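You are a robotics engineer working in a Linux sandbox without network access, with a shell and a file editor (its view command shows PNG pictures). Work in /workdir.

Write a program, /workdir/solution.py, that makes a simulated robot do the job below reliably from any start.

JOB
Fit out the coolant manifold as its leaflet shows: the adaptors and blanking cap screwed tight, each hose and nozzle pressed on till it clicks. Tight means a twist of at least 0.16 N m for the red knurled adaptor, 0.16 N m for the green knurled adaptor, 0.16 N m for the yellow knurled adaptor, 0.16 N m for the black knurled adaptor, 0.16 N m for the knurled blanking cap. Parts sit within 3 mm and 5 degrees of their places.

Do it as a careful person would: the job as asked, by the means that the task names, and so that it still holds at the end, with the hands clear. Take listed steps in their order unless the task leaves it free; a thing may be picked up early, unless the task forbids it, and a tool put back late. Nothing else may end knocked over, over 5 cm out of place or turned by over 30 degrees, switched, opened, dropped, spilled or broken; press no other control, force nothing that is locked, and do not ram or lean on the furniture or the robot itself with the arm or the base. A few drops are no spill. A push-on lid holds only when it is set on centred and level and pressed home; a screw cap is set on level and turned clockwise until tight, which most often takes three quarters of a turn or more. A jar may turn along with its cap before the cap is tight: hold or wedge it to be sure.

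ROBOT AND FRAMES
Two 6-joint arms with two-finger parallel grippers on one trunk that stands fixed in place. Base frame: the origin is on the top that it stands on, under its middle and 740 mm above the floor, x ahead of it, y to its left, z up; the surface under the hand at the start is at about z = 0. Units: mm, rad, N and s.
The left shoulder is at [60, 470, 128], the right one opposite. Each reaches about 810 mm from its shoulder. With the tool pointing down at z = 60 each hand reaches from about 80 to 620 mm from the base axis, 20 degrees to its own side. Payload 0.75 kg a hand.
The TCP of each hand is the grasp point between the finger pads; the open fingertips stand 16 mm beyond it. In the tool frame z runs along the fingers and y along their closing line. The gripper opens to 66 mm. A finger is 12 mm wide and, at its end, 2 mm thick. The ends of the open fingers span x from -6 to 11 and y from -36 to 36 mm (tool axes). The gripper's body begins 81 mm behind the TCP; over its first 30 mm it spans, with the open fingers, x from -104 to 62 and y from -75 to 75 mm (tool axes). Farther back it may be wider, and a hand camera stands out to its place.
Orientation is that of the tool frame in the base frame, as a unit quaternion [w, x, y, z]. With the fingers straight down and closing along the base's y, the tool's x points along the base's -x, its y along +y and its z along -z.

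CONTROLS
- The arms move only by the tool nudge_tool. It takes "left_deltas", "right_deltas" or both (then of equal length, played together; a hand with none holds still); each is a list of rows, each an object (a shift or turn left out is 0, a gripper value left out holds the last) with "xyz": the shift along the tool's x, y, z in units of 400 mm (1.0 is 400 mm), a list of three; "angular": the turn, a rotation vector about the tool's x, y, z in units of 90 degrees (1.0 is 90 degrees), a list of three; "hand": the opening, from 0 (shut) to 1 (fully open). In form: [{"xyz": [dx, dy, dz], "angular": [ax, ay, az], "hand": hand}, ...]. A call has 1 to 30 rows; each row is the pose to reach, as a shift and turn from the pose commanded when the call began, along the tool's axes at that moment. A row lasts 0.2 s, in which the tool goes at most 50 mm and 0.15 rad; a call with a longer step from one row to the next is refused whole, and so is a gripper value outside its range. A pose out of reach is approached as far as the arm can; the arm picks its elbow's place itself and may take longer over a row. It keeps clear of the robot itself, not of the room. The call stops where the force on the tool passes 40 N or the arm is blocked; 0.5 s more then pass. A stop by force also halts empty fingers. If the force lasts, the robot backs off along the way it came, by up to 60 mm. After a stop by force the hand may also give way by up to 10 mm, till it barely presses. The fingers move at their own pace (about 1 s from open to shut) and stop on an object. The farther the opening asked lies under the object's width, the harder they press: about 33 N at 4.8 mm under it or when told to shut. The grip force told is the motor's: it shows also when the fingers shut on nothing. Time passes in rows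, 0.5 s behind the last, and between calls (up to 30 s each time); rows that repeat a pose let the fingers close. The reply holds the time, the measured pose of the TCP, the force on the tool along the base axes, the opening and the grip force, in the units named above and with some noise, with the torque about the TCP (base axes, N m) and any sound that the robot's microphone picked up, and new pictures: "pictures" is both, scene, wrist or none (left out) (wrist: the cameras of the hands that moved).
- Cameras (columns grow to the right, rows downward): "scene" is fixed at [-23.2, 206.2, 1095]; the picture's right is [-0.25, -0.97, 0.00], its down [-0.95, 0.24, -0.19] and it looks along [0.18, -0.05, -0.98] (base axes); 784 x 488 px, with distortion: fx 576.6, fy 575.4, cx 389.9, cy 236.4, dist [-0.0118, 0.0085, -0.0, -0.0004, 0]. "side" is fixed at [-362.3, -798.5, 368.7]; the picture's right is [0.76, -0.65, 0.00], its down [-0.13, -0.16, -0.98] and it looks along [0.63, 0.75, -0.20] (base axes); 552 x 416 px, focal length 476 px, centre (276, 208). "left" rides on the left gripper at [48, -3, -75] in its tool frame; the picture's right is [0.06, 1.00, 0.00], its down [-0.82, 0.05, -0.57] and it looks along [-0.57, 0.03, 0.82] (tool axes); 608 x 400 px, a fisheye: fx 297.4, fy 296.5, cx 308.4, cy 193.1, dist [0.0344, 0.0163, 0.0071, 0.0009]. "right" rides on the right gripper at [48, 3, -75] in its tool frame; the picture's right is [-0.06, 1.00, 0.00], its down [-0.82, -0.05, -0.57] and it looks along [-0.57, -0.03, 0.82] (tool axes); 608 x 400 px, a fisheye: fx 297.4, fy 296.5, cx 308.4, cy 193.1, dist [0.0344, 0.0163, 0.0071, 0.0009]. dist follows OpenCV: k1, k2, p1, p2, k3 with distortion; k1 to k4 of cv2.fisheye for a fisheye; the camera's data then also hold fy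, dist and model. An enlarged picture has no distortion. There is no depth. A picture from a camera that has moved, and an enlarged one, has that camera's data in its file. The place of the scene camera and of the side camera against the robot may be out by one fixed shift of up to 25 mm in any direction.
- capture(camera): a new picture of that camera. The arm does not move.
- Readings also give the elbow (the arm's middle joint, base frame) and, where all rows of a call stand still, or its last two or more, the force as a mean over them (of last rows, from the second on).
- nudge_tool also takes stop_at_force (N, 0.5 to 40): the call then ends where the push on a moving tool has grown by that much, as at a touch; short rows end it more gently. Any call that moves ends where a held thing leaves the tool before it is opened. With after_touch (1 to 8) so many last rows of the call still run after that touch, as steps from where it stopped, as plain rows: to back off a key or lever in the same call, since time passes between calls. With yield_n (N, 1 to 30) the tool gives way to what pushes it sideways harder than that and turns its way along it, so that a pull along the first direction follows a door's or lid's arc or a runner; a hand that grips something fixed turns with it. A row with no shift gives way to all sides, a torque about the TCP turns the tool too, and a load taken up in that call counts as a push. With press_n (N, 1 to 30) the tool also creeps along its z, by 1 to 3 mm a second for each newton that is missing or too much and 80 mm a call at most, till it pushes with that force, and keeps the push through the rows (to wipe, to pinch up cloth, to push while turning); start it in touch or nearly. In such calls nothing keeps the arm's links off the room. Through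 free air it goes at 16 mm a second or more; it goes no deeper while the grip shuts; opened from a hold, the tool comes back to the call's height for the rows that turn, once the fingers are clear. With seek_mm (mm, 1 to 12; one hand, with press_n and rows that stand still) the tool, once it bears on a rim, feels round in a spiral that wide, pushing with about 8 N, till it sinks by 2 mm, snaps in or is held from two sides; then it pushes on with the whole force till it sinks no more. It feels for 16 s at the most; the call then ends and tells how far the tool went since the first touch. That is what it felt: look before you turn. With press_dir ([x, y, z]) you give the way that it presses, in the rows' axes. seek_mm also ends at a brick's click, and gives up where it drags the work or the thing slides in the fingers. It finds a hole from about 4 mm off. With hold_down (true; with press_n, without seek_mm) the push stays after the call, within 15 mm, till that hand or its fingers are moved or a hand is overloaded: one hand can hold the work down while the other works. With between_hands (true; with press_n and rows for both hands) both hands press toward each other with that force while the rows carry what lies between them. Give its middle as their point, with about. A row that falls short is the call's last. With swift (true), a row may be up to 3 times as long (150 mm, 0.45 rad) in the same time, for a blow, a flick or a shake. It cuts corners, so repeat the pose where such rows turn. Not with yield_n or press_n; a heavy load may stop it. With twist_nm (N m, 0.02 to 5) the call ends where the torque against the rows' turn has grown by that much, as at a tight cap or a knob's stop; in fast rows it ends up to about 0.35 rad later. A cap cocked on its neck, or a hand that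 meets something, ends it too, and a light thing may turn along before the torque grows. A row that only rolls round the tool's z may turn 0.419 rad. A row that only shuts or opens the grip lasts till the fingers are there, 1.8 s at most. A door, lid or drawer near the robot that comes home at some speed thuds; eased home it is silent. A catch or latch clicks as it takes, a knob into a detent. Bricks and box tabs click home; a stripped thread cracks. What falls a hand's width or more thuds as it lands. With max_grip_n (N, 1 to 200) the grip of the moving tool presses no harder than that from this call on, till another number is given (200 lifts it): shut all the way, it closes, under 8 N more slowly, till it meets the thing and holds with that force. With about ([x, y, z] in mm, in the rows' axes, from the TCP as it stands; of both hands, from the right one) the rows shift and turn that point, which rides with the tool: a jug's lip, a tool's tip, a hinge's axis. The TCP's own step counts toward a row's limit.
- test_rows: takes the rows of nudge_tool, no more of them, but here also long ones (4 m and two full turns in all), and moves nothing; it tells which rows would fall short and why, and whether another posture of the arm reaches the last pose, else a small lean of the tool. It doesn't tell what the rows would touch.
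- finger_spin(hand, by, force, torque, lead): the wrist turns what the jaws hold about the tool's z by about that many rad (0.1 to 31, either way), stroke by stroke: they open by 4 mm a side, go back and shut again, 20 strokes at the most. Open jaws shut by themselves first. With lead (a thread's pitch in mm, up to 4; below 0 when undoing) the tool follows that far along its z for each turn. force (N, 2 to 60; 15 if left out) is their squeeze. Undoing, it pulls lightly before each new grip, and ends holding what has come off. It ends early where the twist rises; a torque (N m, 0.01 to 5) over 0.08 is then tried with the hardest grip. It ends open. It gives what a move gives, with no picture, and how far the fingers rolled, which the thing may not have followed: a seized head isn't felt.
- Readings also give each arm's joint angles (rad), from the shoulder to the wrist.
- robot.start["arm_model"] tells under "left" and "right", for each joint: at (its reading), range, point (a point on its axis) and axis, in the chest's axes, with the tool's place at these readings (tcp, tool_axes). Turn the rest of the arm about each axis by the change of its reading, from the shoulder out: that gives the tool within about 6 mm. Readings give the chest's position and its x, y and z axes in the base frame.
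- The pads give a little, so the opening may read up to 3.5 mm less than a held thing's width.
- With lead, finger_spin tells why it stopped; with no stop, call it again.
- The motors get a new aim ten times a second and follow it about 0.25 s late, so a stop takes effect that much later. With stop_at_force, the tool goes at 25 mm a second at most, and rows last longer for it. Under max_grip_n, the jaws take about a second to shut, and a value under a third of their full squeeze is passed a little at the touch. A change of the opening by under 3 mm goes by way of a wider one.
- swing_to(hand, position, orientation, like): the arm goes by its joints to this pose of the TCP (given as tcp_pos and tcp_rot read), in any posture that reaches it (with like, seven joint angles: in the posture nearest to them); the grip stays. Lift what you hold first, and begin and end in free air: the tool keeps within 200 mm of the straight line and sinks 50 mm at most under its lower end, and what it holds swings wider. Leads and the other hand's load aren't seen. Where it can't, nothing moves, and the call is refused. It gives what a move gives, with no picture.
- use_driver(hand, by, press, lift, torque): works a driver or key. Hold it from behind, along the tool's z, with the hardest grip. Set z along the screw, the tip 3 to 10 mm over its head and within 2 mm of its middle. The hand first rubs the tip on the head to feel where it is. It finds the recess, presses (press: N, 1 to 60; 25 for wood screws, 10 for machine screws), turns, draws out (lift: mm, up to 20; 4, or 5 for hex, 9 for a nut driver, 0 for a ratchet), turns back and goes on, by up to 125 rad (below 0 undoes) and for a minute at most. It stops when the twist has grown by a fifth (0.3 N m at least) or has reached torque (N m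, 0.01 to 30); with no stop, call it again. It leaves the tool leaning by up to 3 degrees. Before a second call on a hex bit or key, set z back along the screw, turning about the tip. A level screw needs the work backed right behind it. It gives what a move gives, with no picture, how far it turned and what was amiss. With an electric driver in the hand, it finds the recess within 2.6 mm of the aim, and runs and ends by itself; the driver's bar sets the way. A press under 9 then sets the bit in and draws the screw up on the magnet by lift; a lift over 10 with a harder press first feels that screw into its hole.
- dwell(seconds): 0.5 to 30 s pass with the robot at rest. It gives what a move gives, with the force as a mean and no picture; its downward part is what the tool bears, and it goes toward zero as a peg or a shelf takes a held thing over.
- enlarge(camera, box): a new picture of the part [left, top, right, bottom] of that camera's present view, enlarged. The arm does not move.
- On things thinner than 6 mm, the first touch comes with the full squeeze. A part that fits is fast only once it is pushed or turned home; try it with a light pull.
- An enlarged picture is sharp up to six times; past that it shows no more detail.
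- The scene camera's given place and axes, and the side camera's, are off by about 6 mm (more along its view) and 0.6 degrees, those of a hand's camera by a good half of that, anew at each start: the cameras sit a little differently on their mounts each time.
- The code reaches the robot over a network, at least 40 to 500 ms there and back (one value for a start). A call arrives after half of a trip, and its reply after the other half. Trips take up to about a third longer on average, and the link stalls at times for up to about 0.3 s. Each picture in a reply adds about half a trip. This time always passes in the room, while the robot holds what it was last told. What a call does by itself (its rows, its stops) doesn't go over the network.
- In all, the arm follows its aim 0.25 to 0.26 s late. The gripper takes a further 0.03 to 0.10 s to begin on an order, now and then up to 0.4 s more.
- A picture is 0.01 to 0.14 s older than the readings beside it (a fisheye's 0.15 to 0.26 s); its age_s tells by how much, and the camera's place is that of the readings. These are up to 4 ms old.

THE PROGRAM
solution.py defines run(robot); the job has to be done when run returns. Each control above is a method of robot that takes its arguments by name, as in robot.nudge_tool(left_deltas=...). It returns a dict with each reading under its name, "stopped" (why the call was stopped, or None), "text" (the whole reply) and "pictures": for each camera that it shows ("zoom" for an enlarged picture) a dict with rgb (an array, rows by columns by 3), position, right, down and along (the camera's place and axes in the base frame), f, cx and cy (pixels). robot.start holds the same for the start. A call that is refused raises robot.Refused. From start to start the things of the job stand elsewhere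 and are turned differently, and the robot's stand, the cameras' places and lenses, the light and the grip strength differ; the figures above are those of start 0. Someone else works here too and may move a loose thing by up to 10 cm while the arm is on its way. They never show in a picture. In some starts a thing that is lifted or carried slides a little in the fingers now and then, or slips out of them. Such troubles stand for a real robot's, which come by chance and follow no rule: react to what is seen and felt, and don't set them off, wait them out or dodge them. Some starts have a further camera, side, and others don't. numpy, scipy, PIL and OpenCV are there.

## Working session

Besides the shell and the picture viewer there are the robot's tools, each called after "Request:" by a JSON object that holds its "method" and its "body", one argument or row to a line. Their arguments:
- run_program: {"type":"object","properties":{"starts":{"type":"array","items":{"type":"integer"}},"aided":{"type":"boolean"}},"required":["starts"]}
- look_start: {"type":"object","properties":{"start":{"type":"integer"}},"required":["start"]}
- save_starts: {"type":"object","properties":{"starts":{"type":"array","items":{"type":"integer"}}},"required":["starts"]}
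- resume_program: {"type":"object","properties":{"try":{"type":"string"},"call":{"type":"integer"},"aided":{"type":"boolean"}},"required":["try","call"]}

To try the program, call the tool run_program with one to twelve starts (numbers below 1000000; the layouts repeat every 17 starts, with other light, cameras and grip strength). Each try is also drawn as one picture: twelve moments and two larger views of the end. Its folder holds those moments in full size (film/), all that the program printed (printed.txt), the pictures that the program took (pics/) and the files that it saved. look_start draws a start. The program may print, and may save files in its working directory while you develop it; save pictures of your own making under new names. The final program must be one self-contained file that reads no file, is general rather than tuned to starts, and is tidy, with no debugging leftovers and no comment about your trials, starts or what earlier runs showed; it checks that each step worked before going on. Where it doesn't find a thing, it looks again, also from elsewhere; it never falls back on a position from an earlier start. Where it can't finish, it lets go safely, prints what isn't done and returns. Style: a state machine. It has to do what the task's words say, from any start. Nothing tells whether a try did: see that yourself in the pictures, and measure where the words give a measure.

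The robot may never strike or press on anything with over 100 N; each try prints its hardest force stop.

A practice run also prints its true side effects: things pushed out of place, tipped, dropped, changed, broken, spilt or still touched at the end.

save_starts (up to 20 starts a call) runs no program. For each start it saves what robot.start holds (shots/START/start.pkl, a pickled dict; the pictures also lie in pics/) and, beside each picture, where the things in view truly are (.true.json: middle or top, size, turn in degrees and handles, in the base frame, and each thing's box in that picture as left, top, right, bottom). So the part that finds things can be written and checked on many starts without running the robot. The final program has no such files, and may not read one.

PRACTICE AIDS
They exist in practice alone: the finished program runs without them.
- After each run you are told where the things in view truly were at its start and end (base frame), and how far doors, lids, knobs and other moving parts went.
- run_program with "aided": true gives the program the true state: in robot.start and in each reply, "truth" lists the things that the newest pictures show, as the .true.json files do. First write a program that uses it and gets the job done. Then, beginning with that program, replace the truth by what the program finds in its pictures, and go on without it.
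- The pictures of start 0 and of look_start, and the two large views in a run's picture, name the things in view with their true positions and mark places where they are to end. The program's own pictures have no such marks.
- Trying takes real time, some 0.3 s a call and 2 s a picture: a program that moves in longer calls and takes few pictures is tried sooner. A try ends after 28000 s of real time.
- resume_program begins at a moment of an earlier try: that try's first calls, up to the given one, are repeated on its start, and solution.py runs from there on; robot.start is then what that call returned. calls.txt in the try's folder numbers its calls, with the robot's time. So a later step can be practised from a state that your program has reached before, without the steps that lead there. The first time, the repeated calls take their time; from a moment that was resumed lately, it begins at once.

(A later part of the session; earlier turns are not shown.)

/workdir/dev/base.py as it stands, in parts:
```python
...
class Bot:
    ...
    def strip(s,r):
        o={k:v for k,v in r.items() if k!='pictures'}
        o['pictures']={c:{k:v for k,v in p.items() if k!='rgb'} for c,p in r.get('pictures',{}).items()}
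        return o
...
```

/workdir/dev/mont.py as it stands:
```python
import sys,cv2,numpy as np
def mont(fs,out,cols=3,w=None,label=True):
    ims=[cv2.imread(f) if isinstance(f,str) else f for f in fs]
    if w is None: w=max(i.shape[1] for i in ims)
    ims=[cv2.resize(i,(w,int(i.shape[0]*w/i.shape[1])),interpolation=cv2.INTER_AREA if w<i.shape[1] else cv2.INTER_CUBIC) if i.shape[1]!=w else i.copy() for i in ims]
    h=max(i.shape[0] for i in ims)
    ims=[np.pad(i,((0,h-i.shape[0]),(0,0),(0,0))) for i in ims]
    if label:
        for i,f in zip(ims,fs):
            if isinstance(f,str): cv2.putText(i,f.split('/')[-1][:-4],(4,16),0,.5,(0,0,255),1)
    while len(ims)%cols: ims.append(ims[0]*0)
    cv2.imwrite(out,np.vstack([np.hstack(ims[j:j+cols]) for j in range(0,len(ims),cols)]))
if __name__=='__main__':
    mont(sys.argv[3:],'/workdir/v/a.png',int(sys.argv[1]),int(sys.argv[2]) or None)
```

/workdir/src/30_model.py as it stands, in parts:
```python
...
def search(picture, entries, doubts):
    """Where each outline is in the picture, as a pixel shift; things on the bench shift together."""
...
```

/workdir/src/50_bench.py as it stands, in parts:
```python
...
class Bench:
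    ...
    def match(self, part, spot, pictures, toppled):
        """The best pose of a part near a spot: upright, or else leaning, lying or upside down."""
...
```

```bash
cd /workdir; cat src/70_job.py
```

```text
# ---------------------------------------------------------------- the job

# Views of the bench for each hand's camera: x, y, z, yaw and pitch in degrees.
TOURS = {
    "left": [(230, 330, 190, 0, 0), (360, 300, 190, -30, 10), (300, 170, 190, -90, 0),
             (230, 90, 180, 0, 5), (380, 110, 170, -170, 0), (170, 170, 190, -110, 0)],
    "right": [(200, -250, 240, 0, 0), (330, -170, 210, 10, 10), (280, -130, 190, 90, 0),
              (230, -50, 180, 0, 5), (370, -110, 170, 170, 0), (170, -150, 190, 110, 0)],
}
THREAD_LENGTH, THREAD_TURN = 4.2, 6 * np.pi
TWIST, STROKE = 0.2, 5.2
MISS_SHIFTS = [(0, 0), (0, 0), (2.2, 0), (-2.2, 0), (0, 2.2), (0, -2.2), (4, 0), (-4, 0)]
DEPTHS = [4, -2.5, -2.5]
MOST_TRIES, MOST_SEARCHES, MOST_TROUBLES = 8, 2, 40

State = enum.Enum("State", "SURVEY CHOOSE REPRESS APPROACH GRASP CARRY SET_DOWN SEAT SNAP SCREW VERIFY RECOVER "
                           "FINISH DONE")


def support(picture, part):
    """How much of a part's outline should be in a picture, and the share of this that is there."""
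    seen = Sighting(picture, part.shape, part.pose, part)
    return (len(seen.points) / seen.whole * min(seen.scale, 1), seen.support()) if seen else (0.0, 0.0)


class Job:
    """The state machine; each state is the method of its name, which returns the next state."""

    def __init__(self, robot):
        self.link = Link(robot)
        self.bench = Bench(self.link)
        self.arm = self.part = self.pick = self.put = None
        self.parked, self.troubles, self.troubles_in_hand = set(), 0, 0
        self.clicks_before, self.last_column, self.suspects = 0, 0, None

    def run(self):
        state = State.SURVEY
        while state is not State.DONE:
            try:
                state = getattr(self, state.name.lower())()
            except Trouble as trouble:
                print(f"{state.name.lower()}, {self.part.name if self.part else 'no part'}: {trouble}")
                self.troubles += 1
                state = (State.DONE if state is State.FINISH else
                         State.RECOVER if self.troubles < MOST_TROUBLES else State.FINISH)
        for part in self.bench.parts.values():
            if part.status != "fitted":
                print(f"Not done: the {part.name} is {part.status}, not fitted.")

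    # ---- what the states share

    @property
    def load(self):
        return self.part if self.part and self.part.status == "held" else None

    @property
    def clicked_on(self):
        return [part for part in self.bench.parts_that_are("fitted") if part.level]

    @property
    def open_joints(self):
        """How many of the hoses and nozzles in place have popped off their carriers again."""
        return len(self.clicked_on) - self.link.clicks + self.link.pops

    def shoot(self, camera):
        return self.link.call("capture", camera=camera)["pictures"][camera]

    def park(self, arm):
        if arm in self.parked:
            return
        rest, start = arm.reach(tool_down(vec(270, 450 * arm.side, 300), 0)), arm.joints.reading
        blind = [arm.raised(start, max(300 - arm.tool.pose.p[2], 0)), rest]
        arm.travel(self.bench.manifold and Planner(self.bench).route(arm, rest, self.load) or blind)
        self.parked.add(arm)

    def go(self, arm, tool):
        """Bring one hand to a pose through free air, with the other one parked."""
        for other in self.bench.arms:
            if other is not arm:
                self.park(other)
        self.arm, goal = arm, arm.reach(tool)
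        route = Planner(self.bench).route(arm, goal, self.load)
        if route is None:
            self.park(arm)
            route = Planner(self.bench).route(arm, goal, self.load)
        if route is None:
            raise Trouble("there is no clear way")
        self.parked.discard(arm)
        arm.travel(route)

    def look(self):
        picture = self.arm.picture(self.shoot(self.arm.name))
        self.bench.absorb(picture)
        return picture

    def look_at_load(self):
        """Find the part in the fingers, where it may have slid or swung."""
        arm, part = self.arm, self.part
        if arm.opening < 6:
            raise Trouble("it has left the fingers")
        for doubt in (1, 4):
            slide = vec(0.15, 0.1, 0.1) + 1.5 * abs(arm.tool.pose.R[2]) * (X + Z)
            self.bench.estimate.loosen(part.block, doubt * spread(slide, (0.3, 2, 0)))
            if support(self.look(), part)[1] > 0.45:
                return
        raise Trouble("it can't be made out in the fingers")

    def scene_shots(self):
        """The scene camera's picture, and enlargements that cover the work area."""
        shot = self.shoot("scene")
        corners = Lens(shot).project(camera_pose(shot).local(grid((30, 600), (-480, 450), [0])))
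        size = np.array(shot["rgb"].shape[1::-1])
        tile = size * 3 // 8
        low = np.clip(corners.min(0), 0, size - tile)
        high = np.clip(corners.max(0) - tile, low, size - tile)
        counts = np.ceil((high - low) / (tile - 6)).astype(int) + 1
        origins = grid(*map(np.linspace, low, high, counts)).astype(int)
        boxes = np.hstack([origins, origins + tile]).tolist()
        return [shot] + [self.link.call("enlarge", camera="scene", box=box)["pictures"]["zoom"] for box in boxes]

    def tour(self, arm, extra_yaw):
        """Pictures from all over one arm's side of the bench; a view that is in the way is taken from higher up."""
        pictures = []
        self.arm = arm
        arm.grip(FULL_OPENING)
        for *place, yaw, pitch in TOURS[arm.name]:
            planner = Planner(self.bench)
            for rise in (0, 50, 100):
                tool = tool_down(vec(*place) + Z * rise, yaw * DEG + extra_yaw, pitch * DEG)
                reading = arm.solve(tool, 0.05)
                if reading is not None and planner.clearance(arm, reading, None)[0] > 22:
                    self.go(arm, tool)
                    pictures.append(self.look())
                    break
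        return pictures

    def release(self, rise):
        """Let go of the part and draw the hand up off it."""
        self.arm.grip(loose_opening(self.part))
        self.arm.lift(max(rise, self.bench.top(self.part) + 34 - self.arm.tool.pose.p[2]))

    def enter_on_carrier(self, status, sunk, sigma):
        part, carrier = self.part, self.bench.carrier(self.part)
        part.place(Pose(Z * (carrier.shape.height - overlap(part) - sunk)), sigma, carrier)
        part.status = status

    # ---- the states

    def survey(self):
        """Look over the whole bench, calibrate on what is seen, and find every part that isn't fitted."""
        bench = self.bench
        for arm in bench.arms:
            self.park(arm)
        top = bench.scene_picture(self.scene_shots())
        if bench.manifold is None:
            if not bench.find_fixtures(top):
                raise Trouble("the manifold isn't in view")
            bench.absorb(top)
            bench.find_parts([top], (RED, GREEN, ORANGE))
        bench.absorb(top)
        extra_yaw = 0.6 * max(part.searches for part in bench.parts.values() if part.status != "fitted")
        pictures = [top] + [picture for arm in bench.arms for picture in self.tour(arm, extra_yaw * arm.side)]
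        bench.refit(pictures)
        for part in bench.parts_that_are("loose"):
            part.status = "lost"
        bench.find_parts(pictures)
        bench.refit(pictures)
        for part in bench.parts.values():
            part.searches = part.searches + 1 if part.status == "lost" else 0
        return State.CHOOSE

    def choose(self):
        """Take the leaflet's steps in order, the lowest part first, and clear away what is in the way."""
        bench, planner = self.bench, Planner(self.bench)
        self.part, self.troubles_in_hand = None, 0
        if any(part.searches < MOST_SEARCHES for part in bench.parts_that_are("lost")):
            return State.SURVEY
        if self.open_joints > 0 and self.suspects != []:
            return State.REPRESS
        self.suspects = None
        self.link.pops -= self.open_joints
        due = [part for part in bench.parts_that_are("loose", "seated") if part.tries < MOST_TRIES
               and (part.level == 0 or bench.carrier(part).status == "fitted")]
        if not due:
            return State.FINISH
        part = min(due, key=lambda part: (part.level, part.tries // 3, planner.seat_pose(part).p[2] // 8,
                                          part.shape.height * (part.level == 1), planner.fitter(part).name))
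        part.tries += 1
        if part.status == "seated":
            self.part = part
            return State.SCREW
        in_the_way = planner.in_the_way(part) if part.level == 0 else []
        neighbours = sorted((other for other in bench.parts_that_are("loose") if other is not part
                             and np.linalg.norm(other.middle - part.middle) < 90),
                            key=lambda other: np.linalg.norm(other.middle - part.middle))
        for candidate in in_the_way or [part] + neighbours:
            self.pick, self.put = planner.plan(candidate, aside=candidate is not part)
            if self.pick:
                self.part = candidate
                return State.APPROACH
        return State.CHOOSE

    def repress(self):
        """Something has popped off: press the parts of the stack last worked on, and then those next to it."""
        if self.suspects is None:
            near = sorted((part for part in self.clicked_on if abs(part.column - self.last_column) <= 1),
                          key=lambda part: (part.column != self.last_column, -part.level))
            own_hose = [part for part in near if part.column == self.last_column and part.level == 1]
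            self.suspects = own_hose * 2 * (self.open_joints == 1) + near + own_hose * 3
        part = self.suspects.pop(0)
        self.pick = self.put = Planner(self.bench).regrip(part) if part.status == "fitted" else None
        if not self.pick:
            return State.CHOOSE
        self.part = part
        return State.APPROACH

    def approach(self):
        """Come down over the part, looking on the way whether everything is still where it was."""
        arm, part, pick = self.pick.arm, self.part, self.pick
        self.go(arm, pick.tool.shifted(Z * pick.rise))
        arm.grip(pick.opening)
        for near in (False, True):
            tool = tool_for(pick.tool, pick.local, part.pose)
            arm.settle(arm.above(tool, 18) if near else tool.shifted(Z * pick.rise), 1.5)
            self.bench.estimate.loosen(part.block, spread((1, 1, 0), 0))
            picture = self.look()
            for other in self.bench.parts_that_are("loose"):
                visible, share = support(picture, other)
                if share < 0.25 and visible > 0.7 or other is part and share < 0.4 and visible > 0.2:
                    raise Trouble(f"the {other.name} isn't where it was")
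        return State.GRASP

    def grasp(self):
        arm, part, pick = self.arm, self.part, self.pick
        tool = tool_for(pick.tool, pick.local, part.pose)
        if arm.lower(tool) > 3:
            raise Trouble("the fingers met something")
        arm.settle(tool, 0.7)
        arm.grip(0)
        if not 2 * part.shape.r[0] - 6 < arm.opening < 2 * part.shape.radius + 3:
            raise Trouble("the fingers didn't close on it")
        self.clicks_before = self.link.clicks
        if part.status == "fitted":
            return State.SNAP
        local = arm.tool.pose.inverse() @ part.pose
        lean = np.arctan2(local.axis[0], local.axis[2])
        part.place(Pose(local.p * (X + Z), turn(Y * lean)), spread((0.7, 0.3, 0.6), (0.7, 1, 0)), arm.tool)
        part.status = "held"
        arm.lift(pick.rise)
        self.look_at_load()
        return State.CARRY

    def carry(self):
        """Take the part to its carrier if this grip allows that, else to an open place on the bench."""
        arm, part, planner = self.arm, self.part, Planner(self.bench)
        self.put = (self.put.onto_carrier and self.troubles_in_hand == 0 and planner.fit(arm, part, part.local)
                    or planner.set_down(arm, part, part.local))
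        if not self.put:
            raise Trouble("there is no place for it")
        self.go(arm, self.put.tool.shifted(Z * self.put.rise))
        self.look_at_load()
        return State.SEAT if self.put.onto_carrier else State.SET_DOWN

    def set_down(self):
        arm, part, put = self.arm, self.part, self.put
        tool = tool_for(put.tool, part.local, put.target)
        arm.settle(arm.above(tool, 14), 4)
        arm.lower(tool.shifted(-Z * 6), unsteered=np.inf)
        pose = part.pose
        upright = angle(pose.axis, Z) < 45 * DEG
        self.bench.set_down(part, Pose(pose.p * (X + Y)) if upright else pose, 4)
        self.release(put.rise)
        if support(self.look(), part)[1] < 0.4:
            raise Trouble("it didn't stay where it was set down")
        return State.CHOOSE

    def seat(self):
        """Lower the part over its carrier; if it stays up on the rim, lift it, look again and aim beside."""
        arm, part, put = self.arm, self.part, self.put

        def tool(height, shift=(0, 0)):
            seat = Pose(Planner(self.bench).seat_pose(part).p)
            sideways = np.cross(Z, put.tool.R[:, 1]) * shift[0] + put.tool.R[:, 1] * shift[1]
            return tool_for(put.tool, part.local, seat).shifted(Z * height + sideways)

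        self.last_column, depth = part.column, DEPTHS[part.level]
        arm.settle(tool(put.rise), 3)
        for shift in MISS_SHIFTS:
            arm.settle(arm.above(tool(0), overlap(part) + 14), 2)
            self.look_at_load()
            foot = part.local.p
            arm.settle(arm.above(tool(0, shift), overlap(part) + 12), 0.6, foot)
            height = arm.lower(tool(-depth, shift), foot, unsteered=overlap(part) + depth) - depth
            if height < 0.5 * overlap(part) or self.link.clicks > self.clicks_before:
                break
            arm.lift(30 - height)
        else:
            raise Trouble("it won't go over its carrier")
        if part.level:
            return State.SNAP
        self.enter_on_carrier("seated", 0, spread(1, 2))
        part.turned = 0.0
        self.release(put.rise)
        return State.VERIFY

    def snap(self):
        """Press the part down till it clicks."""
        arm, part = self.arm, self.part
        for force in (8, 12, 17):
            if self.link.clicks == self.clicks_before:
                arm.nudge([{}] * 10, press_n=force, press_dir=(arm.tool.pose.R.T @ -Z).tolist())
        if self.load and self.link.clicks == self.clicks_before:
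            arm.lift(45)
            raise Trouble("it didn't click on")
        arm.relax()
        self.enter_on_carrier("fitted", 0, spread(0.3, 0.5))
        self.release(self.put.rise)
        return State.VERIFY

    def screw(self):
        """Turn the part down its thread stroke by stroke, until the twist stops the hand."""
        part, arm = self.part, Planner(self.bench).fitter(self.part)
        port = self.bench.carrier(part)

        def tool(height):
            pose = tool_down(port.pose.apply(Z * (PORT.height - overlap(part) + height)), 0)
            roll = arm.joints.inverse(pose)[5] - arm.joints.offsets[5]
            return pose @ Pose(np.zeros(3), turn(Z * (-STROKE / 2 - roll)))

        self.go(arm, tool(68))
        arm.grip(loose_opening(part) + 4)
        arm.settle(tool(68), 1.5)
        self.look()
        stops = 0
        while part.turned < 2 * THREAD_TURN:
            arm.settle(tool(17 - THREAD_LENGTH * min(part.turned / THREAD_TURN, 1)), 0.9)
            arm.grip(0)
            if not 20 < arm.opening < 29:
                raise Trouble("the fingers didn't close on it")
            before = arm.joints.reading[5]
            stopped = arm.roll(STROKE, press_n=3, twist_nm=TWIST)["stopped"]
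            part.turned += arm.joints.reading[5] - before
            if stopped and "torque" not in stopped:
                raise Trouble(stopped)
            arm.grip(loose_opening(part))
            stops = stops + 1 if stopped else 0
            if stops >= (1 if part.turned > 0.85 * THREAD_TURN else 3):
                self.enter_on_carrier("fitted", THREAD_LENGTH, spread((0.3, 0.3, 1.5), 0.5))
                self.release(48)
                return State.VERIFY
            arm.roll(before - arm.joints.reading[5])
        raise Trouble("it doesn't get tight")

    def verify(self):
        """See the part stand on its carrier, with the hand off it."""
        part = self.part
        visible, share = support(self.look(), part)
        if visible > 0.2 and share < 0.35:
            part.status = "lost"
            raise Trouble("it isn't on its carrier")
        return State.SCREW if part.status == "seated" else State.CHOOSE

    def recover(self):
        """Set a held part down; otherwise free the hand and look over the bench again."""
        arm, part = self.arm, self.part
        if arm and arm not in self.parked:
            if self.load and arm.opening > 6 and self.troubles_in_hand < 3:
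                self.troubles_in_hand += 1
                arm.lift(20)
                return State.CARRY
            self.let_go()
            arm.lift(70)
        if part and part.status in ("loose", "held"):
            part.place(part.pose, spread(3, 2))
            part.status = "lost"
        self.part = None
        return State.SURVEY

    def let_go(self):
        """Open the fingers, after lowering what they hold onto whatever is beneath it."""
        arm = self.arm
        if self.load and arm.opening > 6:
            arm.lower(arm.tool.pose.shifted(-Z * (self.load.pose.apply(self.load.shape.skin)[:, 2].min() + 3)))
        if arm.opening < 34:
            arm.grip(40)

    def finish(self):
        if self.arm and self.arm not in self.parked:
            self.let_go()
            self.arm.lift(40)
        for arm in self.bench.arms:
            self.park(arm)
        return State.DONE


def run(robot):
    Job(robot).run()
```

```bash
cd /workdir; cat dev/spy.py dev/off.py dev/offall.sh dev/ed.py
```

```text
# development wrapper: logs states, calls and (aided) truth against the estimate
import sys,time,pickle,traceback,os,gzip,resource; sys.path.insert(0,'/workdir/dev')
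import sol
from sol import *
np.set_printoptions(precision=1,suppress=True,linewidth=200)
def tname(n): return n.replace('knurled ','')
def known():
    d={k:v for k,v in vars(sol).items() if isinstance(v,(Colour,Lathe,Block))}; d.update({'S:'+k:v for k,v in SHAPES.items()}); return d
def dump(obj,path):
    ids={id(v):k for k,v in known().items()}
    class P(pickle.Pickler):
        def persistent_id(s,o): return 'robot' if isinstance(o,Spy) else ids.get(id(o))
    with gzip.open(path,'wb',1) as f: P(f).dump(obj)
def load(path,robot=None):
    d=dict(known(),robot=robot)
    class U(pickle.Unpickler):
        def persistent_load(s,k): return d[k]
    return U(gzip.open(path,'rb')).load()
class Spy:
    def __init__(s,r): s.r=r; s.start=r.start; s.Refused=r.Refused; s.n=0; s.truth={}; s.fresh={}; s.t=0; s.log=open('log.txt','w'); s.moves=[]; s.shot=None
    def say(s,*a): print(f'[{s.n} {s.t:.0f}]',*a,file=s.log,flush=True)
    def __getattr__(s,name):
        def f(**kw):
            s.n+=1; r=getattr(s.r,name)(**kw); s.t=r.get('time',s.t)
            if 'truth' in r: s.fresh={tname(t['name']):t for t in r['truth']}; s.truth.update(s.fresh)
            if name!='nudge_tool' and 'heard' in r['text']: s.say('   reply',name,[l for l in r['text'].split('\n') if 'heard' in l])
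            if name=='nudge_tool':
                h='left' if 'left_deltas' in kw else 'right'
                s.moves.append((s.n,h,kw,{k:v for k,v in r.items() if k.startswith(h) or k in('time','stopped')}))
                extra=[l for l in r['text'].split('\n') if l.strip() and not l.startswith(('left_','right_','chest','time','left joints','right joints','stop'))]
                if extra or r['stopped']: s.say('   reply',(r['stopped'] or '')[:75],' | '.join(extra)[:200])
            return r
        return f
def start_number(): return int(os.getcwd().split('start')[-1])
def run(robot,only=None,stop=None,resume=None,keep=True):
    sol.print=lambda *a: say('PRINT',*a) or (str(a[0]).startswith('Not done') and (only or stop) or print(str(a[0])[:110]))
    spy=Spy(robot); t0=time.time(); say=spy.say; box={}
    def wrap_state(n):
        f=getattr(Job,n)
        def g(job):
            b=job.bench
            if n=='choose': dump((job,spy.truth),f'state{spy.n:04d}.gz')
            say(n.upper(),job.part.name if job.part and n!='choose' else '',*(['real %.0f'%(time.time()-t0)] if n=='choose' else []))
            try: r=f(job)
            except (Trouble,spy.Refused) as e: say('TROUBLE',e); raise
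            if n=='survey':
                say(' found',[(p.name,p.status,round(float(p.match.support),2) if hasattr(p,'match') else 0,round(angle(p.pose.axis,Z)/DEG)) for p in b.parts.values() if p.status in('lost','loose') and (p.status=='lost' or p.match.support<.65 or angle(p.pose.axis,Z)>.1)])
                for p in b.parts.values():
                    if only and p.name not in only: p.tries=99
            if n in('choose','repress') and r is State.APPROACH:
                k,u=job.pick,job.put
                say(' plan',job.part.name,k.arm.name,'at',job.part.pose.p,'tilt %.0f'%(angle(job.part.pose.axis,Z)/DEG),'lean %.0f'%(np.arctan2(-k.local.axis[0],-k.local.axis[2])/DEG),'h %.0f'%np.linalg.norm(k.local.p-CONTACT),'open',k.opening,'cost %.1f %.1f'%(k.cost,u.cost),'fit' if u.onto_carrier or u is k else ('bench',u.target.p,round(angle(u.target.axis,Z)/DEG)))
            if n=='grasp': say(' opening',job.arm.opening)
            if n=='screw': say(' turned %.1f'%job.part.turned)
            if stop and stop(job,n): return State.DONE
            return r
        setattr(Job,n,g)
    for st in State:
        if st is not State.DONE: wrap_state(st.name.lower())
    absorb0=Bench.absorb
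    def absorb2(b,pic):
        job=box['job']; p=job.part
        if not p: return absorb0(b,pic)
        before=p.local if p.status=='held' else None; was=p.middle
        if keep: dump((job,spy.truth,pic.lab.astype(np.float16),{k:v for k,v in vars(pic).items() if k!='lab'}),f'look{spy.n:04d}.gz')
        absorb0(b,pic)
        v,sh=support(pic,p); msg=f'  look v{v:.2f} s{sh:.2f}'
        if before: msg+=f' inhand {p.local.p} d{p.local.p-before.p} ax{p.local.axis[:2]/DEG}'
        t=spy.fresh.get(p.name)
        if t:
            ref=[(q.middle-spy.truth[q.name]['centre'],np.linalg.norm(q.middle-p.middle)) for q in b.parts_that_are('loose','fitted') if q is not p and q.name in spy.truth]
            w=np.array([1/(30+d)**2*(np.linalg.norm(e)<14) for e,d in ref]); off=w@np.array([e for e,_ in ref])/w.sum()
            msg+=f" err{p.middle-off-t['centre']} tilt {angle(p.pose.axis,Z)/DEG:.1f}/{t['tilt']} z{t['centre'][2]:.0f}"
        low=[(q.name,round(float(a),2),round(float(c),2)) for q in b.parts_that_are('loose','fitted') for a,c in [support(pic,q)] if a>.5 and c<.45 and q is not p]
        say(msg,low or '')
        from off import draw
        cv2.imwrite(f'k{spy.n:04d}.jpg',draw(pic,b.things(),1))
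    Bench.absorb=absorb2
    lower,settle=Arm.lower,Arm.settle
    def lower2(a,tool,point=CONTACT,**kw):
        n=spy.n; k=len(spy.moves); z=a.tool.pose.p[2]; off=z-a.joints.forward(a.joints.reading).p[2]; g=lower(a,tool,point,**kw)
        say(f'  lower n{spy.n-n}',a.tool.pose.apply(point)-tool.apply(point),'ax%.1f'%(angle(a.tool.pose.axis,tool.axis)/DEG),np.array([z]+[m[3][a.name+'_tcp_pos'][2]+off for m in spy.moves[k:]])-tool.p[2])
        return g
    def settle2(a,tool,tolerance,point=CONTACT):
        n=spy.n; e=a.tool.pose.apply(point)-tool.apply(point); settle(a,tool,tolerance,point)
        if spy.n>n: say(f'  settle{tolerance} n{spy.n-n}',e,'->',a.tool.pose.apply(point)-tool.apply(point),'ax%.1f'%(angle(a.tool.pose.axis,tool.axis)/DEG))
    Arm.lower,Arm.settle=lower2,settle2
    if resume:
        job,spy.truth=load(resume,spy); first=[1]; sv=Job.survey
        def once(job):
            if first: first.pop(); return State.CHOOSE
            return sv(job)
        Job.survey=once
    else: job=Job(spy)
    box['job']=job
    try: job.run()
    except Exception: say(traceback.format_exc()); print(traceback.format_exc()[-900:])
    finally: pickle.dump(spy.moves,open('moves.pkl','wb'))
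    print('calls',spy.n,'t',spy.t,'real %.0f'%(time.time()-t0),'fitted',len(job.bench.parts_that_are('fitted')),'clicks',job.link.clicks,'pops',job.link.pops,'MB',resource.getrusage(0).ru_maxrss//1024)
import sys,glob,pickle,time; sys.path.insert(0,'/workdir/dev')
from sol import *
from mont import mont
np.set_printoptions(precision=1,suppress=True,linewidth=170)
def tname(n): return n.replace('knurled ','')
def draw(pic,things,zoom=1,path=None):
    im=(cv2.cvtColor(pic.lab,cv2.COLOR_LAB2BGR)*255).clip(0,255).astype(np.uint8); im=cv2.resize(im,None,fx=zoom,fy=zoom,interpolation=cv2.INTER_CUBIC)
    pic.put_in_view(things)
    for t in [t for t in things if t.shape.colour]:
        if t.parent is not None and pic.arm and t.parent is pic.arm.tool: pose=pic.pose@pic.camera.local.inverse()@t.local
        else: pose=t.pose
        s=Sighting(pic,t.shape,pose,t)
        if s:
            for u,w in zip(s.pixels,s.find_edges(1.2)[1]): cv2.circle(im,tuple(np.round(((u+.5)*zoom-.5)*16).astype(int)),12,(255,0,255) if w<.5 else (255,255,0),-1,cv2.LINE_AA,4)
    if path: cv2.imwrite(path,im)
    return im
class Fake: pass
def load(s):
    st,rec=pickle.load(open(glob.glob(f'/workdir/runs/00[89]_start{s}')[0]+'/rec.pkl','rb'))
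    r=Fake(); r.start=st; truth={}
    for t in st['truth']+[t for _,_,rep in rec for t in rep.get('truth',[])]: truth[tname(t['name'])]=t
    return r,rec,truth
def similarity(b,truth):
    K=b.parts_that_are('loose'); P=np.array([p.middle for p in K]); T=np.array([truth[p.name]['centre'] for p in K]); w=np.linalg.norm(P-T-np.median(P-T,0),axis=1)<8
    A_=np.c_[T[:,0]+1j*T[:,1],np.ones(len(T))]; c=np.linalg.lstsq(A_[w],(P[:,0]+1j*P[:,1])[w],rcond=None)[0]
    def f(t): u=c[0]*(t[0]+1j*t[1])+c[1]; return vec(u.real,u.imag,t[2])
    return f,c
def report(b,truth,tag=''):
    out=[]; f,c=similarity(b,truth); E=[]
    for n,p in b.parts.items():
        if p.status=='lost': out.append(f'{n}:LOST'); continue
        t=truth[n]; e=p.middle-f(t['centre']); ti=angle(p.pose.axis,Z)/DEG; E.append(e)
        bad=np.linalg.norm(e)>2 or abs(ti-t['tilt'])>5
        if bad or p.match.support<.6: out.append(f'{n}:{"BAD" if bad else ""}{e}t{ti:.0f}/{t["tilt"]} s{p.match.support:.2f} v{p.match.views:.1f}')
    print(tag,'scale %.3f yaw %.1f'%(abs(c[0]),np.angle(c[0])/DEG),'mad',np.median(np.abs(E),0),'; '.join(out),flush=True)
def survey(s,log=False):
    r,rec,truth=load(s); b=Bench(r); t0=time.time()
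    for a in b.arms: a.joints.reading=a.joints.inverse(tool_down(vec(270,450*a.side,300),0))
    top=b.scene_picture([c for k,c,_ in rec if k in('scene','tile')])
    b.find_fixtures(top); b.absorb(top)
    b.find_parts([top],(RED,GREEN,ORANGE)); b.absorb(top)
    if log: report(b,truth,'scene %.0f'%(time.time()-t0))
    pics=[top]
    for k,c,rep in rec:
        if k in('left','right'):
            a=b.arms[k=='right']; a.read(rep); p=a.picture(c); b.absorb(p); pics.append(p)
    def again():
        b.estimate.cov*=4
        for p in pics: b.absorb(p)
    again()
    if log: report(b,truth,'calib %.0f'%(time.time()-t0))
    for p in b.parts.values(): p.status='lost'
    b.find_parts(pics)
    if log: report(b,truth,'found %.0f'%(time.time()-t0))
    again()
    report(b,truth,f'{s} fx{len(b.solids())} %.0fs'%(time.time()-t0))
    return b,pics,truth
if __name__=='__main__':
    for s in map(int,sys.argv[1:]):
        b,pics,truth=survey(s,len(sys.argv)==2)
        if len(sys.argv)==2:
            draw(pics[0],b.things(),1,'/workdir/v/top.png')
            mont([draw(p,b.things()+[p.arm.fingers],1.3) for p in pics[1:][1::2]],'/workdir/v/a.png',2)
            for a in b.arms: print(a.joints.offsets/DEG,b.estimate.x[a.camera.block]/spread(1,1))
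cd /workdir; dev/build.sh; export OMP_NUM_THREADS=1 OPENBLAS_NUM_THREADS=1; (python3 dev/off.py 17 18 19 20 21 22 23 24 25 > /tmp/a.txt 2>&1 &  python3 dev/off.py 26 27 28 29 30 31 32 33 > /tmp/b.txt 2>&1; wait); cat /tmp/a.txt /tmp/b.txt
def sub(path, old, new):
    path='/workdir/'+path; s=open(path).read(); assert s.count(old)==1,(path,old,s.count(old)); open(path,'w').write(s.replace(old,new))
def cut(path, start, end, new):
    path='/workdir/'+path; s=open(path).read(); assert s.count(start)==1,(start,s.count(start)); i=s.index(start); k=s.index(end,i) if end else len(s); open(path,'w').write(s[:i]+new+s[k:])
G,S,M,A,B,P,J=('src/'+n+'.py' for n in ('10_geometry','20_shapes','30_model','40_arm','50_bench','60_plan','70_job'))
```

```bash
cd /workdir; grep -E "PRINT|TROUBLE|plan|found|SURVEY|REPRESS|heard" runs/030_start2/log.txt | cut -c1-220 | head -90
```

```text
[0 0] SURVEY 
[38 70]  found []
[38 70]  plan red adaptor left at [337.9 349.5  -0.1] tilt 0 lean -0 h 10 open 46.0 cost 0.9 0.7 fit
[106 196]  plan green adaptor left at [466.6  39.5   0.1] tilt 0 lean -15 h 10 open 46.0 cost 1.2 1.0 fit
[109 204] TROUBLE the green adaptor isn't where it was
[109 204] PRINT approach, green adaptor: the green adaptor isn't where it was
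[110 207] SURVEY 
[148 276]  found []
[148 276]  plan green adaptor left at [436.8  94.7   0.1] tilt 0 lean -0 h 10 open 46.0 cost 0.9 0.7 fit
[225 410]  plan blanking cap left at [302.2 241.8  11.3] tilt 0 lean -0 h 12 open 46.0 cost 1.6 0.7 fit
[289 504]  plan yellow adaptor left at [271.4 114.9   0.4] tilt 0 lean 15 h 10 open 46.0 cost 1.2 1.0 fit
[358 607]  plan black adaptor right at [187.5 -66.1  -0.2] tilt 1 lean -0 h 10 open 46.0 cost 0.9 0.7 fit
[433 707]  plan long hose right at [516.3 -88.2  -0.2] tilt 0 lean 15 h 25 open 41.5 cost 1.4 0.9 fit
[467 744]    reply  heard: snap
[471 749]  plan short hose right at [ 277.7 -117.5    0.1] tilt 0 lean -0 h 10 open 41.5 cost 0.9 0.9 fit
[503 788]    reply  heard: snap
[507 793]  plan medium hose right at [ 185.4 -225.4    0. ] tilt 0 lean -15 h 10 open 41.5 cost 1.2 1.7 fit
[546 841]    reply  heard: snap
[550 846]  plan longest hose right at [ 462.4 -206.8   11.9] tilt 0 lean 45 h 25 open 41.5 cost 2.7 2.3 fit
[589 900]    reply  heard: snap
[593 905]  plan flare nozzle left at [494.5 104.5  -0.3] tilt 0 lean 15 h 10 open 48.0 cost 1.2 1.0 fit
[631 948]    reply  heard: snap, pop
[635 953] REPRESS 
[635 953]  plan short hose right at [342.2 -30.7  64.7] tilt 0 lean -45 h 10 open 41.5 cost 2.6 2.6 fit
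[651 981]    reply  heard: snap
[655 986]  plan needle nozzle right at [ 485.6 -277.7   12. ] tilt 0 lean -30 h 13 open 41.5 cost 2.4 1.8 fit
[695 1030]    reply  heard: snap, pop
[699 1034] REPRESS 
[699 1034]  plan medium hose left at [341.5  78.4  64.5] tilt 0 lean 30 h 10 open 41.5 cost 1.7 1.7 fit
[716 1065]    reply  heard: snap
[723 1079]  plan cone nozzle left at [258.6 -70.   -0.2] tilt 0 lean -0 h 10 open 41.5 cost 1.2 0.9 fit
[756 1128]    reply  heard: snap, pop
[760 1133] REPRESS 
[760 1133]  plan longest hose left at [340.5 132.5  64.5] tilt 0 lean -0 h 42 open 41.5 cost 1.4 1.4 fit
[775 1152]    reply  heard: snap
[785 1180] PRINT Not done: the stub nozzle is loose, not fitted.
```

```bash
cd /workdir; grep -v settle runs/030_start3/log.txt | cut -c1-200 | grep -n -B14 -A3 "TROUBLE" | head -120
```

```text
1-[0 0] SURVEY 
2-[38 71]  found []
3-[38 71] CHOOSE  real 219
4-[38 71]  plan red adaptor left at [469.8  47.4   0. ] tilt 0 lean -15 h 10 open 46.0 cost 1.2 1.0 fit
5-[38 71] APPROACH red adaptor
6-[44 114]   look v1.00 s0.00 err[56.1 45.9 -0.4] tilt 0.2/0 z16 
7:[44 114] TROUBLE the red adaptor isn't where it was
8-[44 114] PRINT approach, red adaptor: the red adaptor isn't where it was
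9-[44 114] RECOVER red adaptor
10-[45 117] SURVEY 
--
13-[82 186]  plan red adaptor left at [414.7   0.8   0. ] tilt 0 lean -15 h 10 open 46.0 cost 1.2 1.0 fit
14-[82 186] APPROACH red adaptor
15-[89 233]   look v1.00 s0.86 err[ 0.6 -0.4 -0.4] tilt 0.1/0 z16 
16-[92 236]   look v1.00 s0.90 err[ 0.7 -0.4 -0.2] tilt 0.1/0 z16 
17-[92 236] GRASP red adaptor
18-[97 241]   lower n5 [-1.   1.3 -0.5] ax0.7 [17.1 15.6  9.7  7.8  2.9 -0.4]
19-[106 250]   look v0.84 s0.86 inhand [-0.6  0.3 18.1] d[ 0.7  0.3 -0.9] ax[15.3 -0.1] err[1.5 0.1 1.7] tilt 1.8/1 z56 
20-[106 250]  opening 24.8
21-[106 250] CARRY red adaptor
22-[108 256]   look v0.82 s0.73 inhand [-0.6  0.3 18.1] d[0. 0. 0.] ax[15.3 -0.3] err[-0.1  0.1  3.1] tilt 1.2/1 z113 
23-[108 256] SEAT red adaptor
24-[112 260]   look v0.82 s0.88 inhand [-0.5  0.3 18.1] d[0.1 0.  0. ] ax[15.1 -0.3] err[0.  0.9 3.9] tilt 0.9/1 z78 
25-[122 269]   lower n8 [-1.2  0.2  7. ] ax0.2 [22.2 16.4 12.1  7.7  7.1  7.1  7.   7.   7. ]
26-[128 276]    reply stopped in row 1 (left hand): the held thing left the tool; the commanded p 
27:[128 276] TROUBLE stopped in row 1 (left hand): the held thing left the tool; the commanded pose is now the measured one
28-[128 276] PRINT seat, red adaptor: stopped in row 1 (left hand): the held thing left the tool; the commanded pose is now the measured one
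29-[128 276] RECOVER red adaptor
30-[130 280] SURVEY 
--
207-[667 1129] VERIFY short hose
208-[668 1129]   look v0.22 s0.61 err[-0.1  0.  -0.4] tilt 0.4/0 z87 
209-[668 1129] CHOOSE  real 1416
210-[668 1129]  plan needle nozzle left at [ 201.4 -141.8   -0.5] tilt 0 lean -15 h 10 open 41.5 cost 1.6 1.2 fit
211-[668 1129] APPROACH needle nozzle
212-[675 1151]   look v1.00 s0.68 err[-0.4  1.  -0.6] tilt 0.1/0 z25 
213-[678 1154]   look v1.00 s0.58 err[-0.8  1.1 -0.6] tilt 0.2/0 z25 
214-[678 1154] GRASP needle nozzle
215-[682 1158]   lower n4 [ 0.4  0.8 -0. ] ax0.6 [14.4  6.1  5.9  5.9  0.1]
216-[692 1168]   look v0.63 s0.72 inhand [-2.8  0.2 21.1] d[-1.3  0.2  2.6] ax[13.4 -0. ] err[-1.4  2.1 -4. ] tilt 0.7/1 z82 
217-[692 1168]  opening 20.4
218-[692 1168] CARRY needle nozzle
219-[696 1182]   look v0.65 s0.44 inhand [-4.   0.2 25.2] d[-1.2  0.   4.1] ax[ 9.9 -0.1] err[ 3.   1.2 -6.8] tilt 3.2/2 z193 
220-[697 1182]   look v0.72 s0.44 inhand [-8.5  0.3 31.6] d[-4.4  0.1  6.4] ax[7.6 0.1] err[  6.8   2.3 -14. ] tilt 5.4/2 z193 
221:[697 1182] TROUBLE it can't be made out in the fingers
222-[697 1182] PRINT carry, needle nozzle: it can't be made out in the fingers
223-[697 1182] RECOVER needle nozzle
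224-[698 1185] CARRY needle nozzle
225-[700 1190]   look v0.76 s0.52 inhand [-8.5  0.2 34.6] d[-0.1 -0.1  3. ] ax[4.4 0.7] err[  0.7  -8.9 -18.3] tilt 3.8/7 z85 
226-[700 1190] SET_DOWN needle nozzle
227-[708 1199]   lower n7 [-1.4  0.8 -0.4] ax0.2 [18.4 17.  16.  10.7  9.3  7.1  4.5 -0.4]
228-[711 1203]   look v1.00 s0.01 err[19.6 34.1 16.8] tilt 0.0/104 z8 
229:[711 1203] TROUBLE it didn't stay where it was set down
230-[711 1203] PRINT set_down, needle nozzle: it didn't stay where it was set down
231-[711 1203] RECOVER needle nozzle
232-[713 1208] PRINT Not done: the red adaptor is lost, not fitted.
```

```bash
cd /workdir; ls runs/030_start3/k06[79]* runs/030_start3/k07*; python3 dev/mont.py 3 608 runs/030_start3/k0678.jpg runs/030_start3/k0692.jpg runs/030_start3/k0696.jpg runs/030_start3/k0697.jpg runs/030_start3/k0700.jpg runs/030_start3/k0711.jpg; grep -h "look" runs/030_start*/log.txt | grep inhand | awk '{print}' | wc -l
```

```text
runs/030_start3/k0675.jpg
runs/030_start3/k0678.jpg
runs/030_start3/k0692.jpg
runs/030_start3/k0696.jpg
runs/030_start3/k0697.jpg
runs/030_start3/k0700.jpg
runs/030_start3/k0711.jpg
222
```

View /workdir/v/a.png

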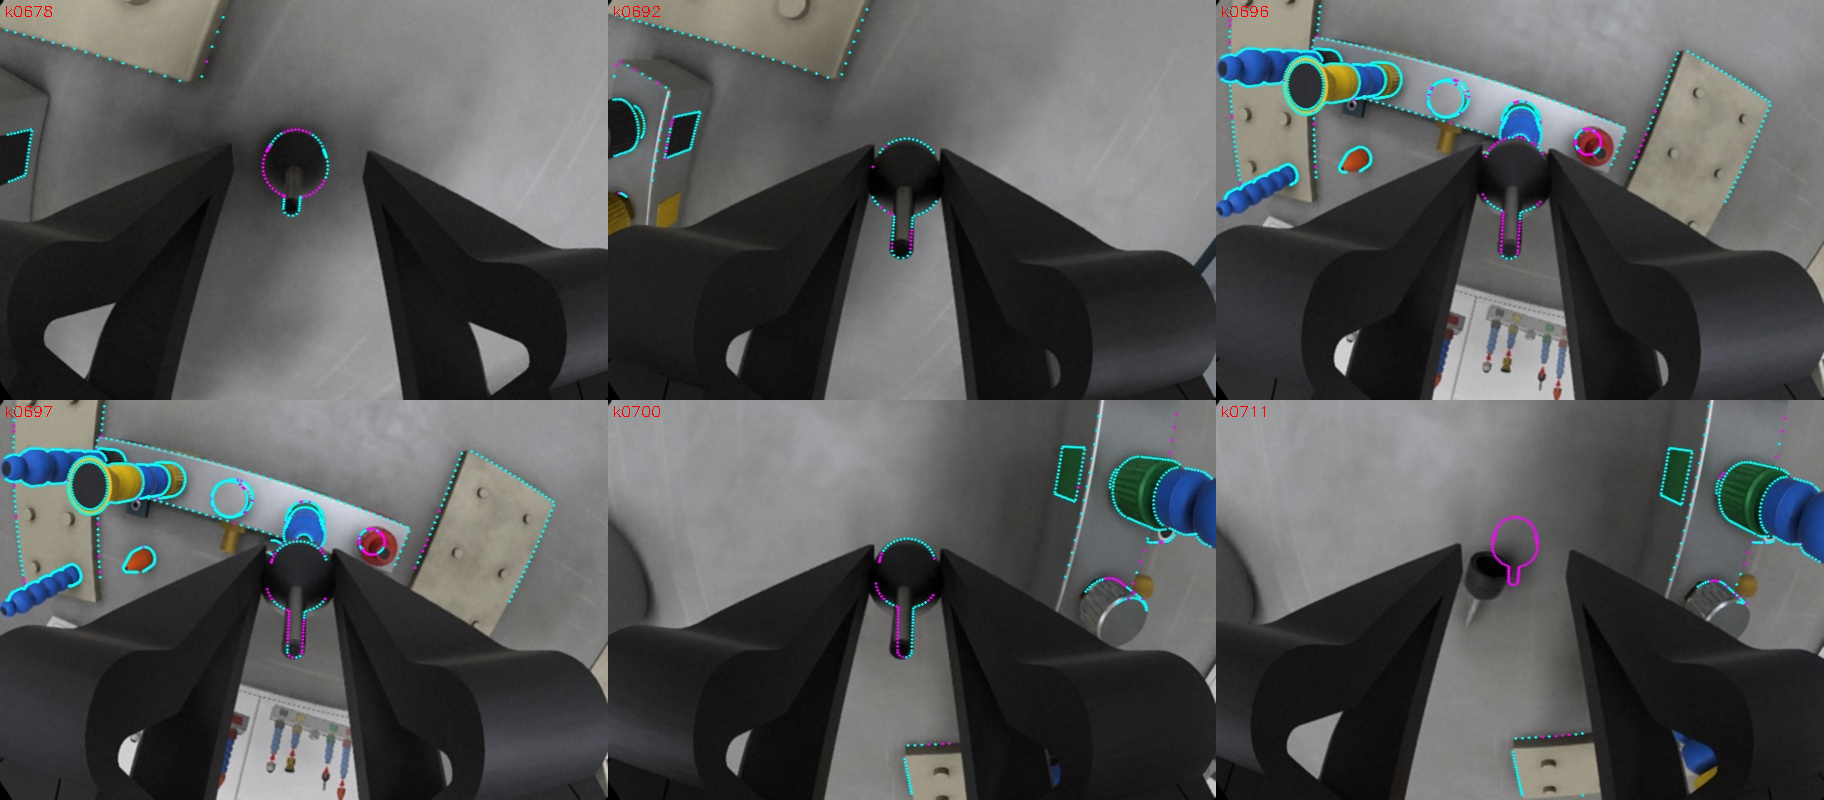

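```bash
cd /workdir; python3 - <<'P'
import re,glob,numpy as np
for f in sorted(glob.glob('runs/0[23]*_start*/log.txt')):
    if int(f.split('/')[1][:3])<23: continue
    st=''
    for l in open(f):
        m=re.match(r'\[(\d+) \d+\] ([A-Z_]+) (.*)',l)
        if m and m.group(2) not in('PRINT','TROUBLE'): st=m.group(2)+' '+m.group(3)
        if 'inhand' in l:
            d=np.array(re.search(r' d\[(.*?)\]',l).group(1).split(),float)
            if np.linalg.norm(d)>1.8: print(f.split('/')[1],st.strip(),l.strip()[:150])
P
```

```text
023_start4 CARRY cone nozzle [181 310]   look v0.60 s0.66 inhand [ 0.7  0.1 21.2] d[0.  0.  2.3] ax[-2.  -0.1] err[ 0.4 -1.1  1.3] tilt 1.2/1 z67
030_start0 GRASP medium hose [458 708]   look v0.64 s0.77 inhand [11.6  0.  32.7] d[-0.9  0.   2.2] ax[-29.    0.3] err[ 1.4  1.1 -1.4] tilt 1.5/0 z91
030_start0 GRASP needle nozzle [605 908]   look v0.70 s0.76 inhand [-1.8  0.1 23.1] d[-2.2  0.1  5.5] ax[-7.5 -0.1] err[ 4.4 -3.4 -6.8] tilt 8.9/1 z83
030_start0 CARRY needle nozzle [607 910]   look v0.70 s0.63 inhand [-2.6  0.1 25.3] d[-0.8  0.   2.2] ax[-10.   0.] err[ 5.1 -8.  -8.9] tilt 1.7/9 z199
030_start11 GRASP needle nozzle [486 819]   look v0.65 s0.83 inhand [-1.1 -0.  19.7] d[-0.9 -0.   2.9] ax[-2.8  0.2] err[ 0.6 -3.7 -4.3] tilt 3.4/0 z88
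030_start11 CARRY needle nozzle [488 823]   look v0.70 s0.67 inhand [-2.3 -0.  24.7] d[-1.2 -0.   5. ] ax[-8.9  0.1] err[ 3.6 -6.6 -8.3] tilt 5.9/3 z194
030_start11 GRASP needle nozzle [557 922]   look v0.66 s0.93 inhand [ 0.4  0.  23. ] d[-0.7  0.   3. ] ax[-2.7 -0.1] err[ 1.3 -3.  -3.7] tilt 2.1/0 z88
030_start11 SEAT needle nozzle [561 928]   look v0.71 s0.68 inhand [-0.7 -0.1 27.1] d[-0.8 -0.   3.1] ax[-6.3 -0.3] err[ 3.9 -4.5 -6.5] tilt 1.2/7 z170
030_start3 GRASP needle nozzle [692 1168]   look v0.63 s0.72 inhand [-2.8  0.2 21.1] d[-1.3  0.2  2.6] ax[13.4 -0. ] err[-1.4  2.1 -4. ] tilt 0.7/1 z82
030_start3 CARRY needle nozzle [696 1182]   look v0.65 s0.44 inhand [-4.   0.2 25.2] d[-1.2  0.   4.1] ax[ 9.9 -0.1] err[ 3.   1.2 -6.8] tilt 3.2/2 z193
030_start3 CARRY needle nozzle [697 1182]   look v0.72 s0.44 inhand [-8.5  0.3 31.6] d[-4.4  0.1  6.4] ax[7.6 0.1] err[  6.8   2.3 -14. ] tilt 5.4/2 z193
030_start3 CARRY needle nozzle [700 1190]   look v0.76 s0.52 inhand [-8.5  0.2 34.6] d[-0.1 -0.1  3. ] ax[4.4 0.7] err[  0.7  -8.9 -18.3] tilt 3.8/7 z85
030_start4 GRASP needle nozzle [626 972]   look v0.61 s0.80 inhand [-2.8  0.1 22.1] d[-1.9  0.1  2.9] ax[13.1 -0.1] err[-1.5  2.1 -4.9] tilt 0.9/1 z81
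030_start4 CARRY needle nozzle [629 982]   look v0.64 s0.53 inhand [-3.9  0.2 25.9] d[-1.   0.1  3.8] ax[11.6 -0.1] err[ 2.3 -0.2 -8.6] tilt 1.3/1 z199
030_start4 SEAT needle nozzle [632 985]   look v0.64 s0.53 inhand [-4.7  0.2 28. ] d[-0.8  0.1  2.1] ax[11.3 -0.2] err[  3.9  -0.2 -11. ] tilt 2.6/5 z174
```

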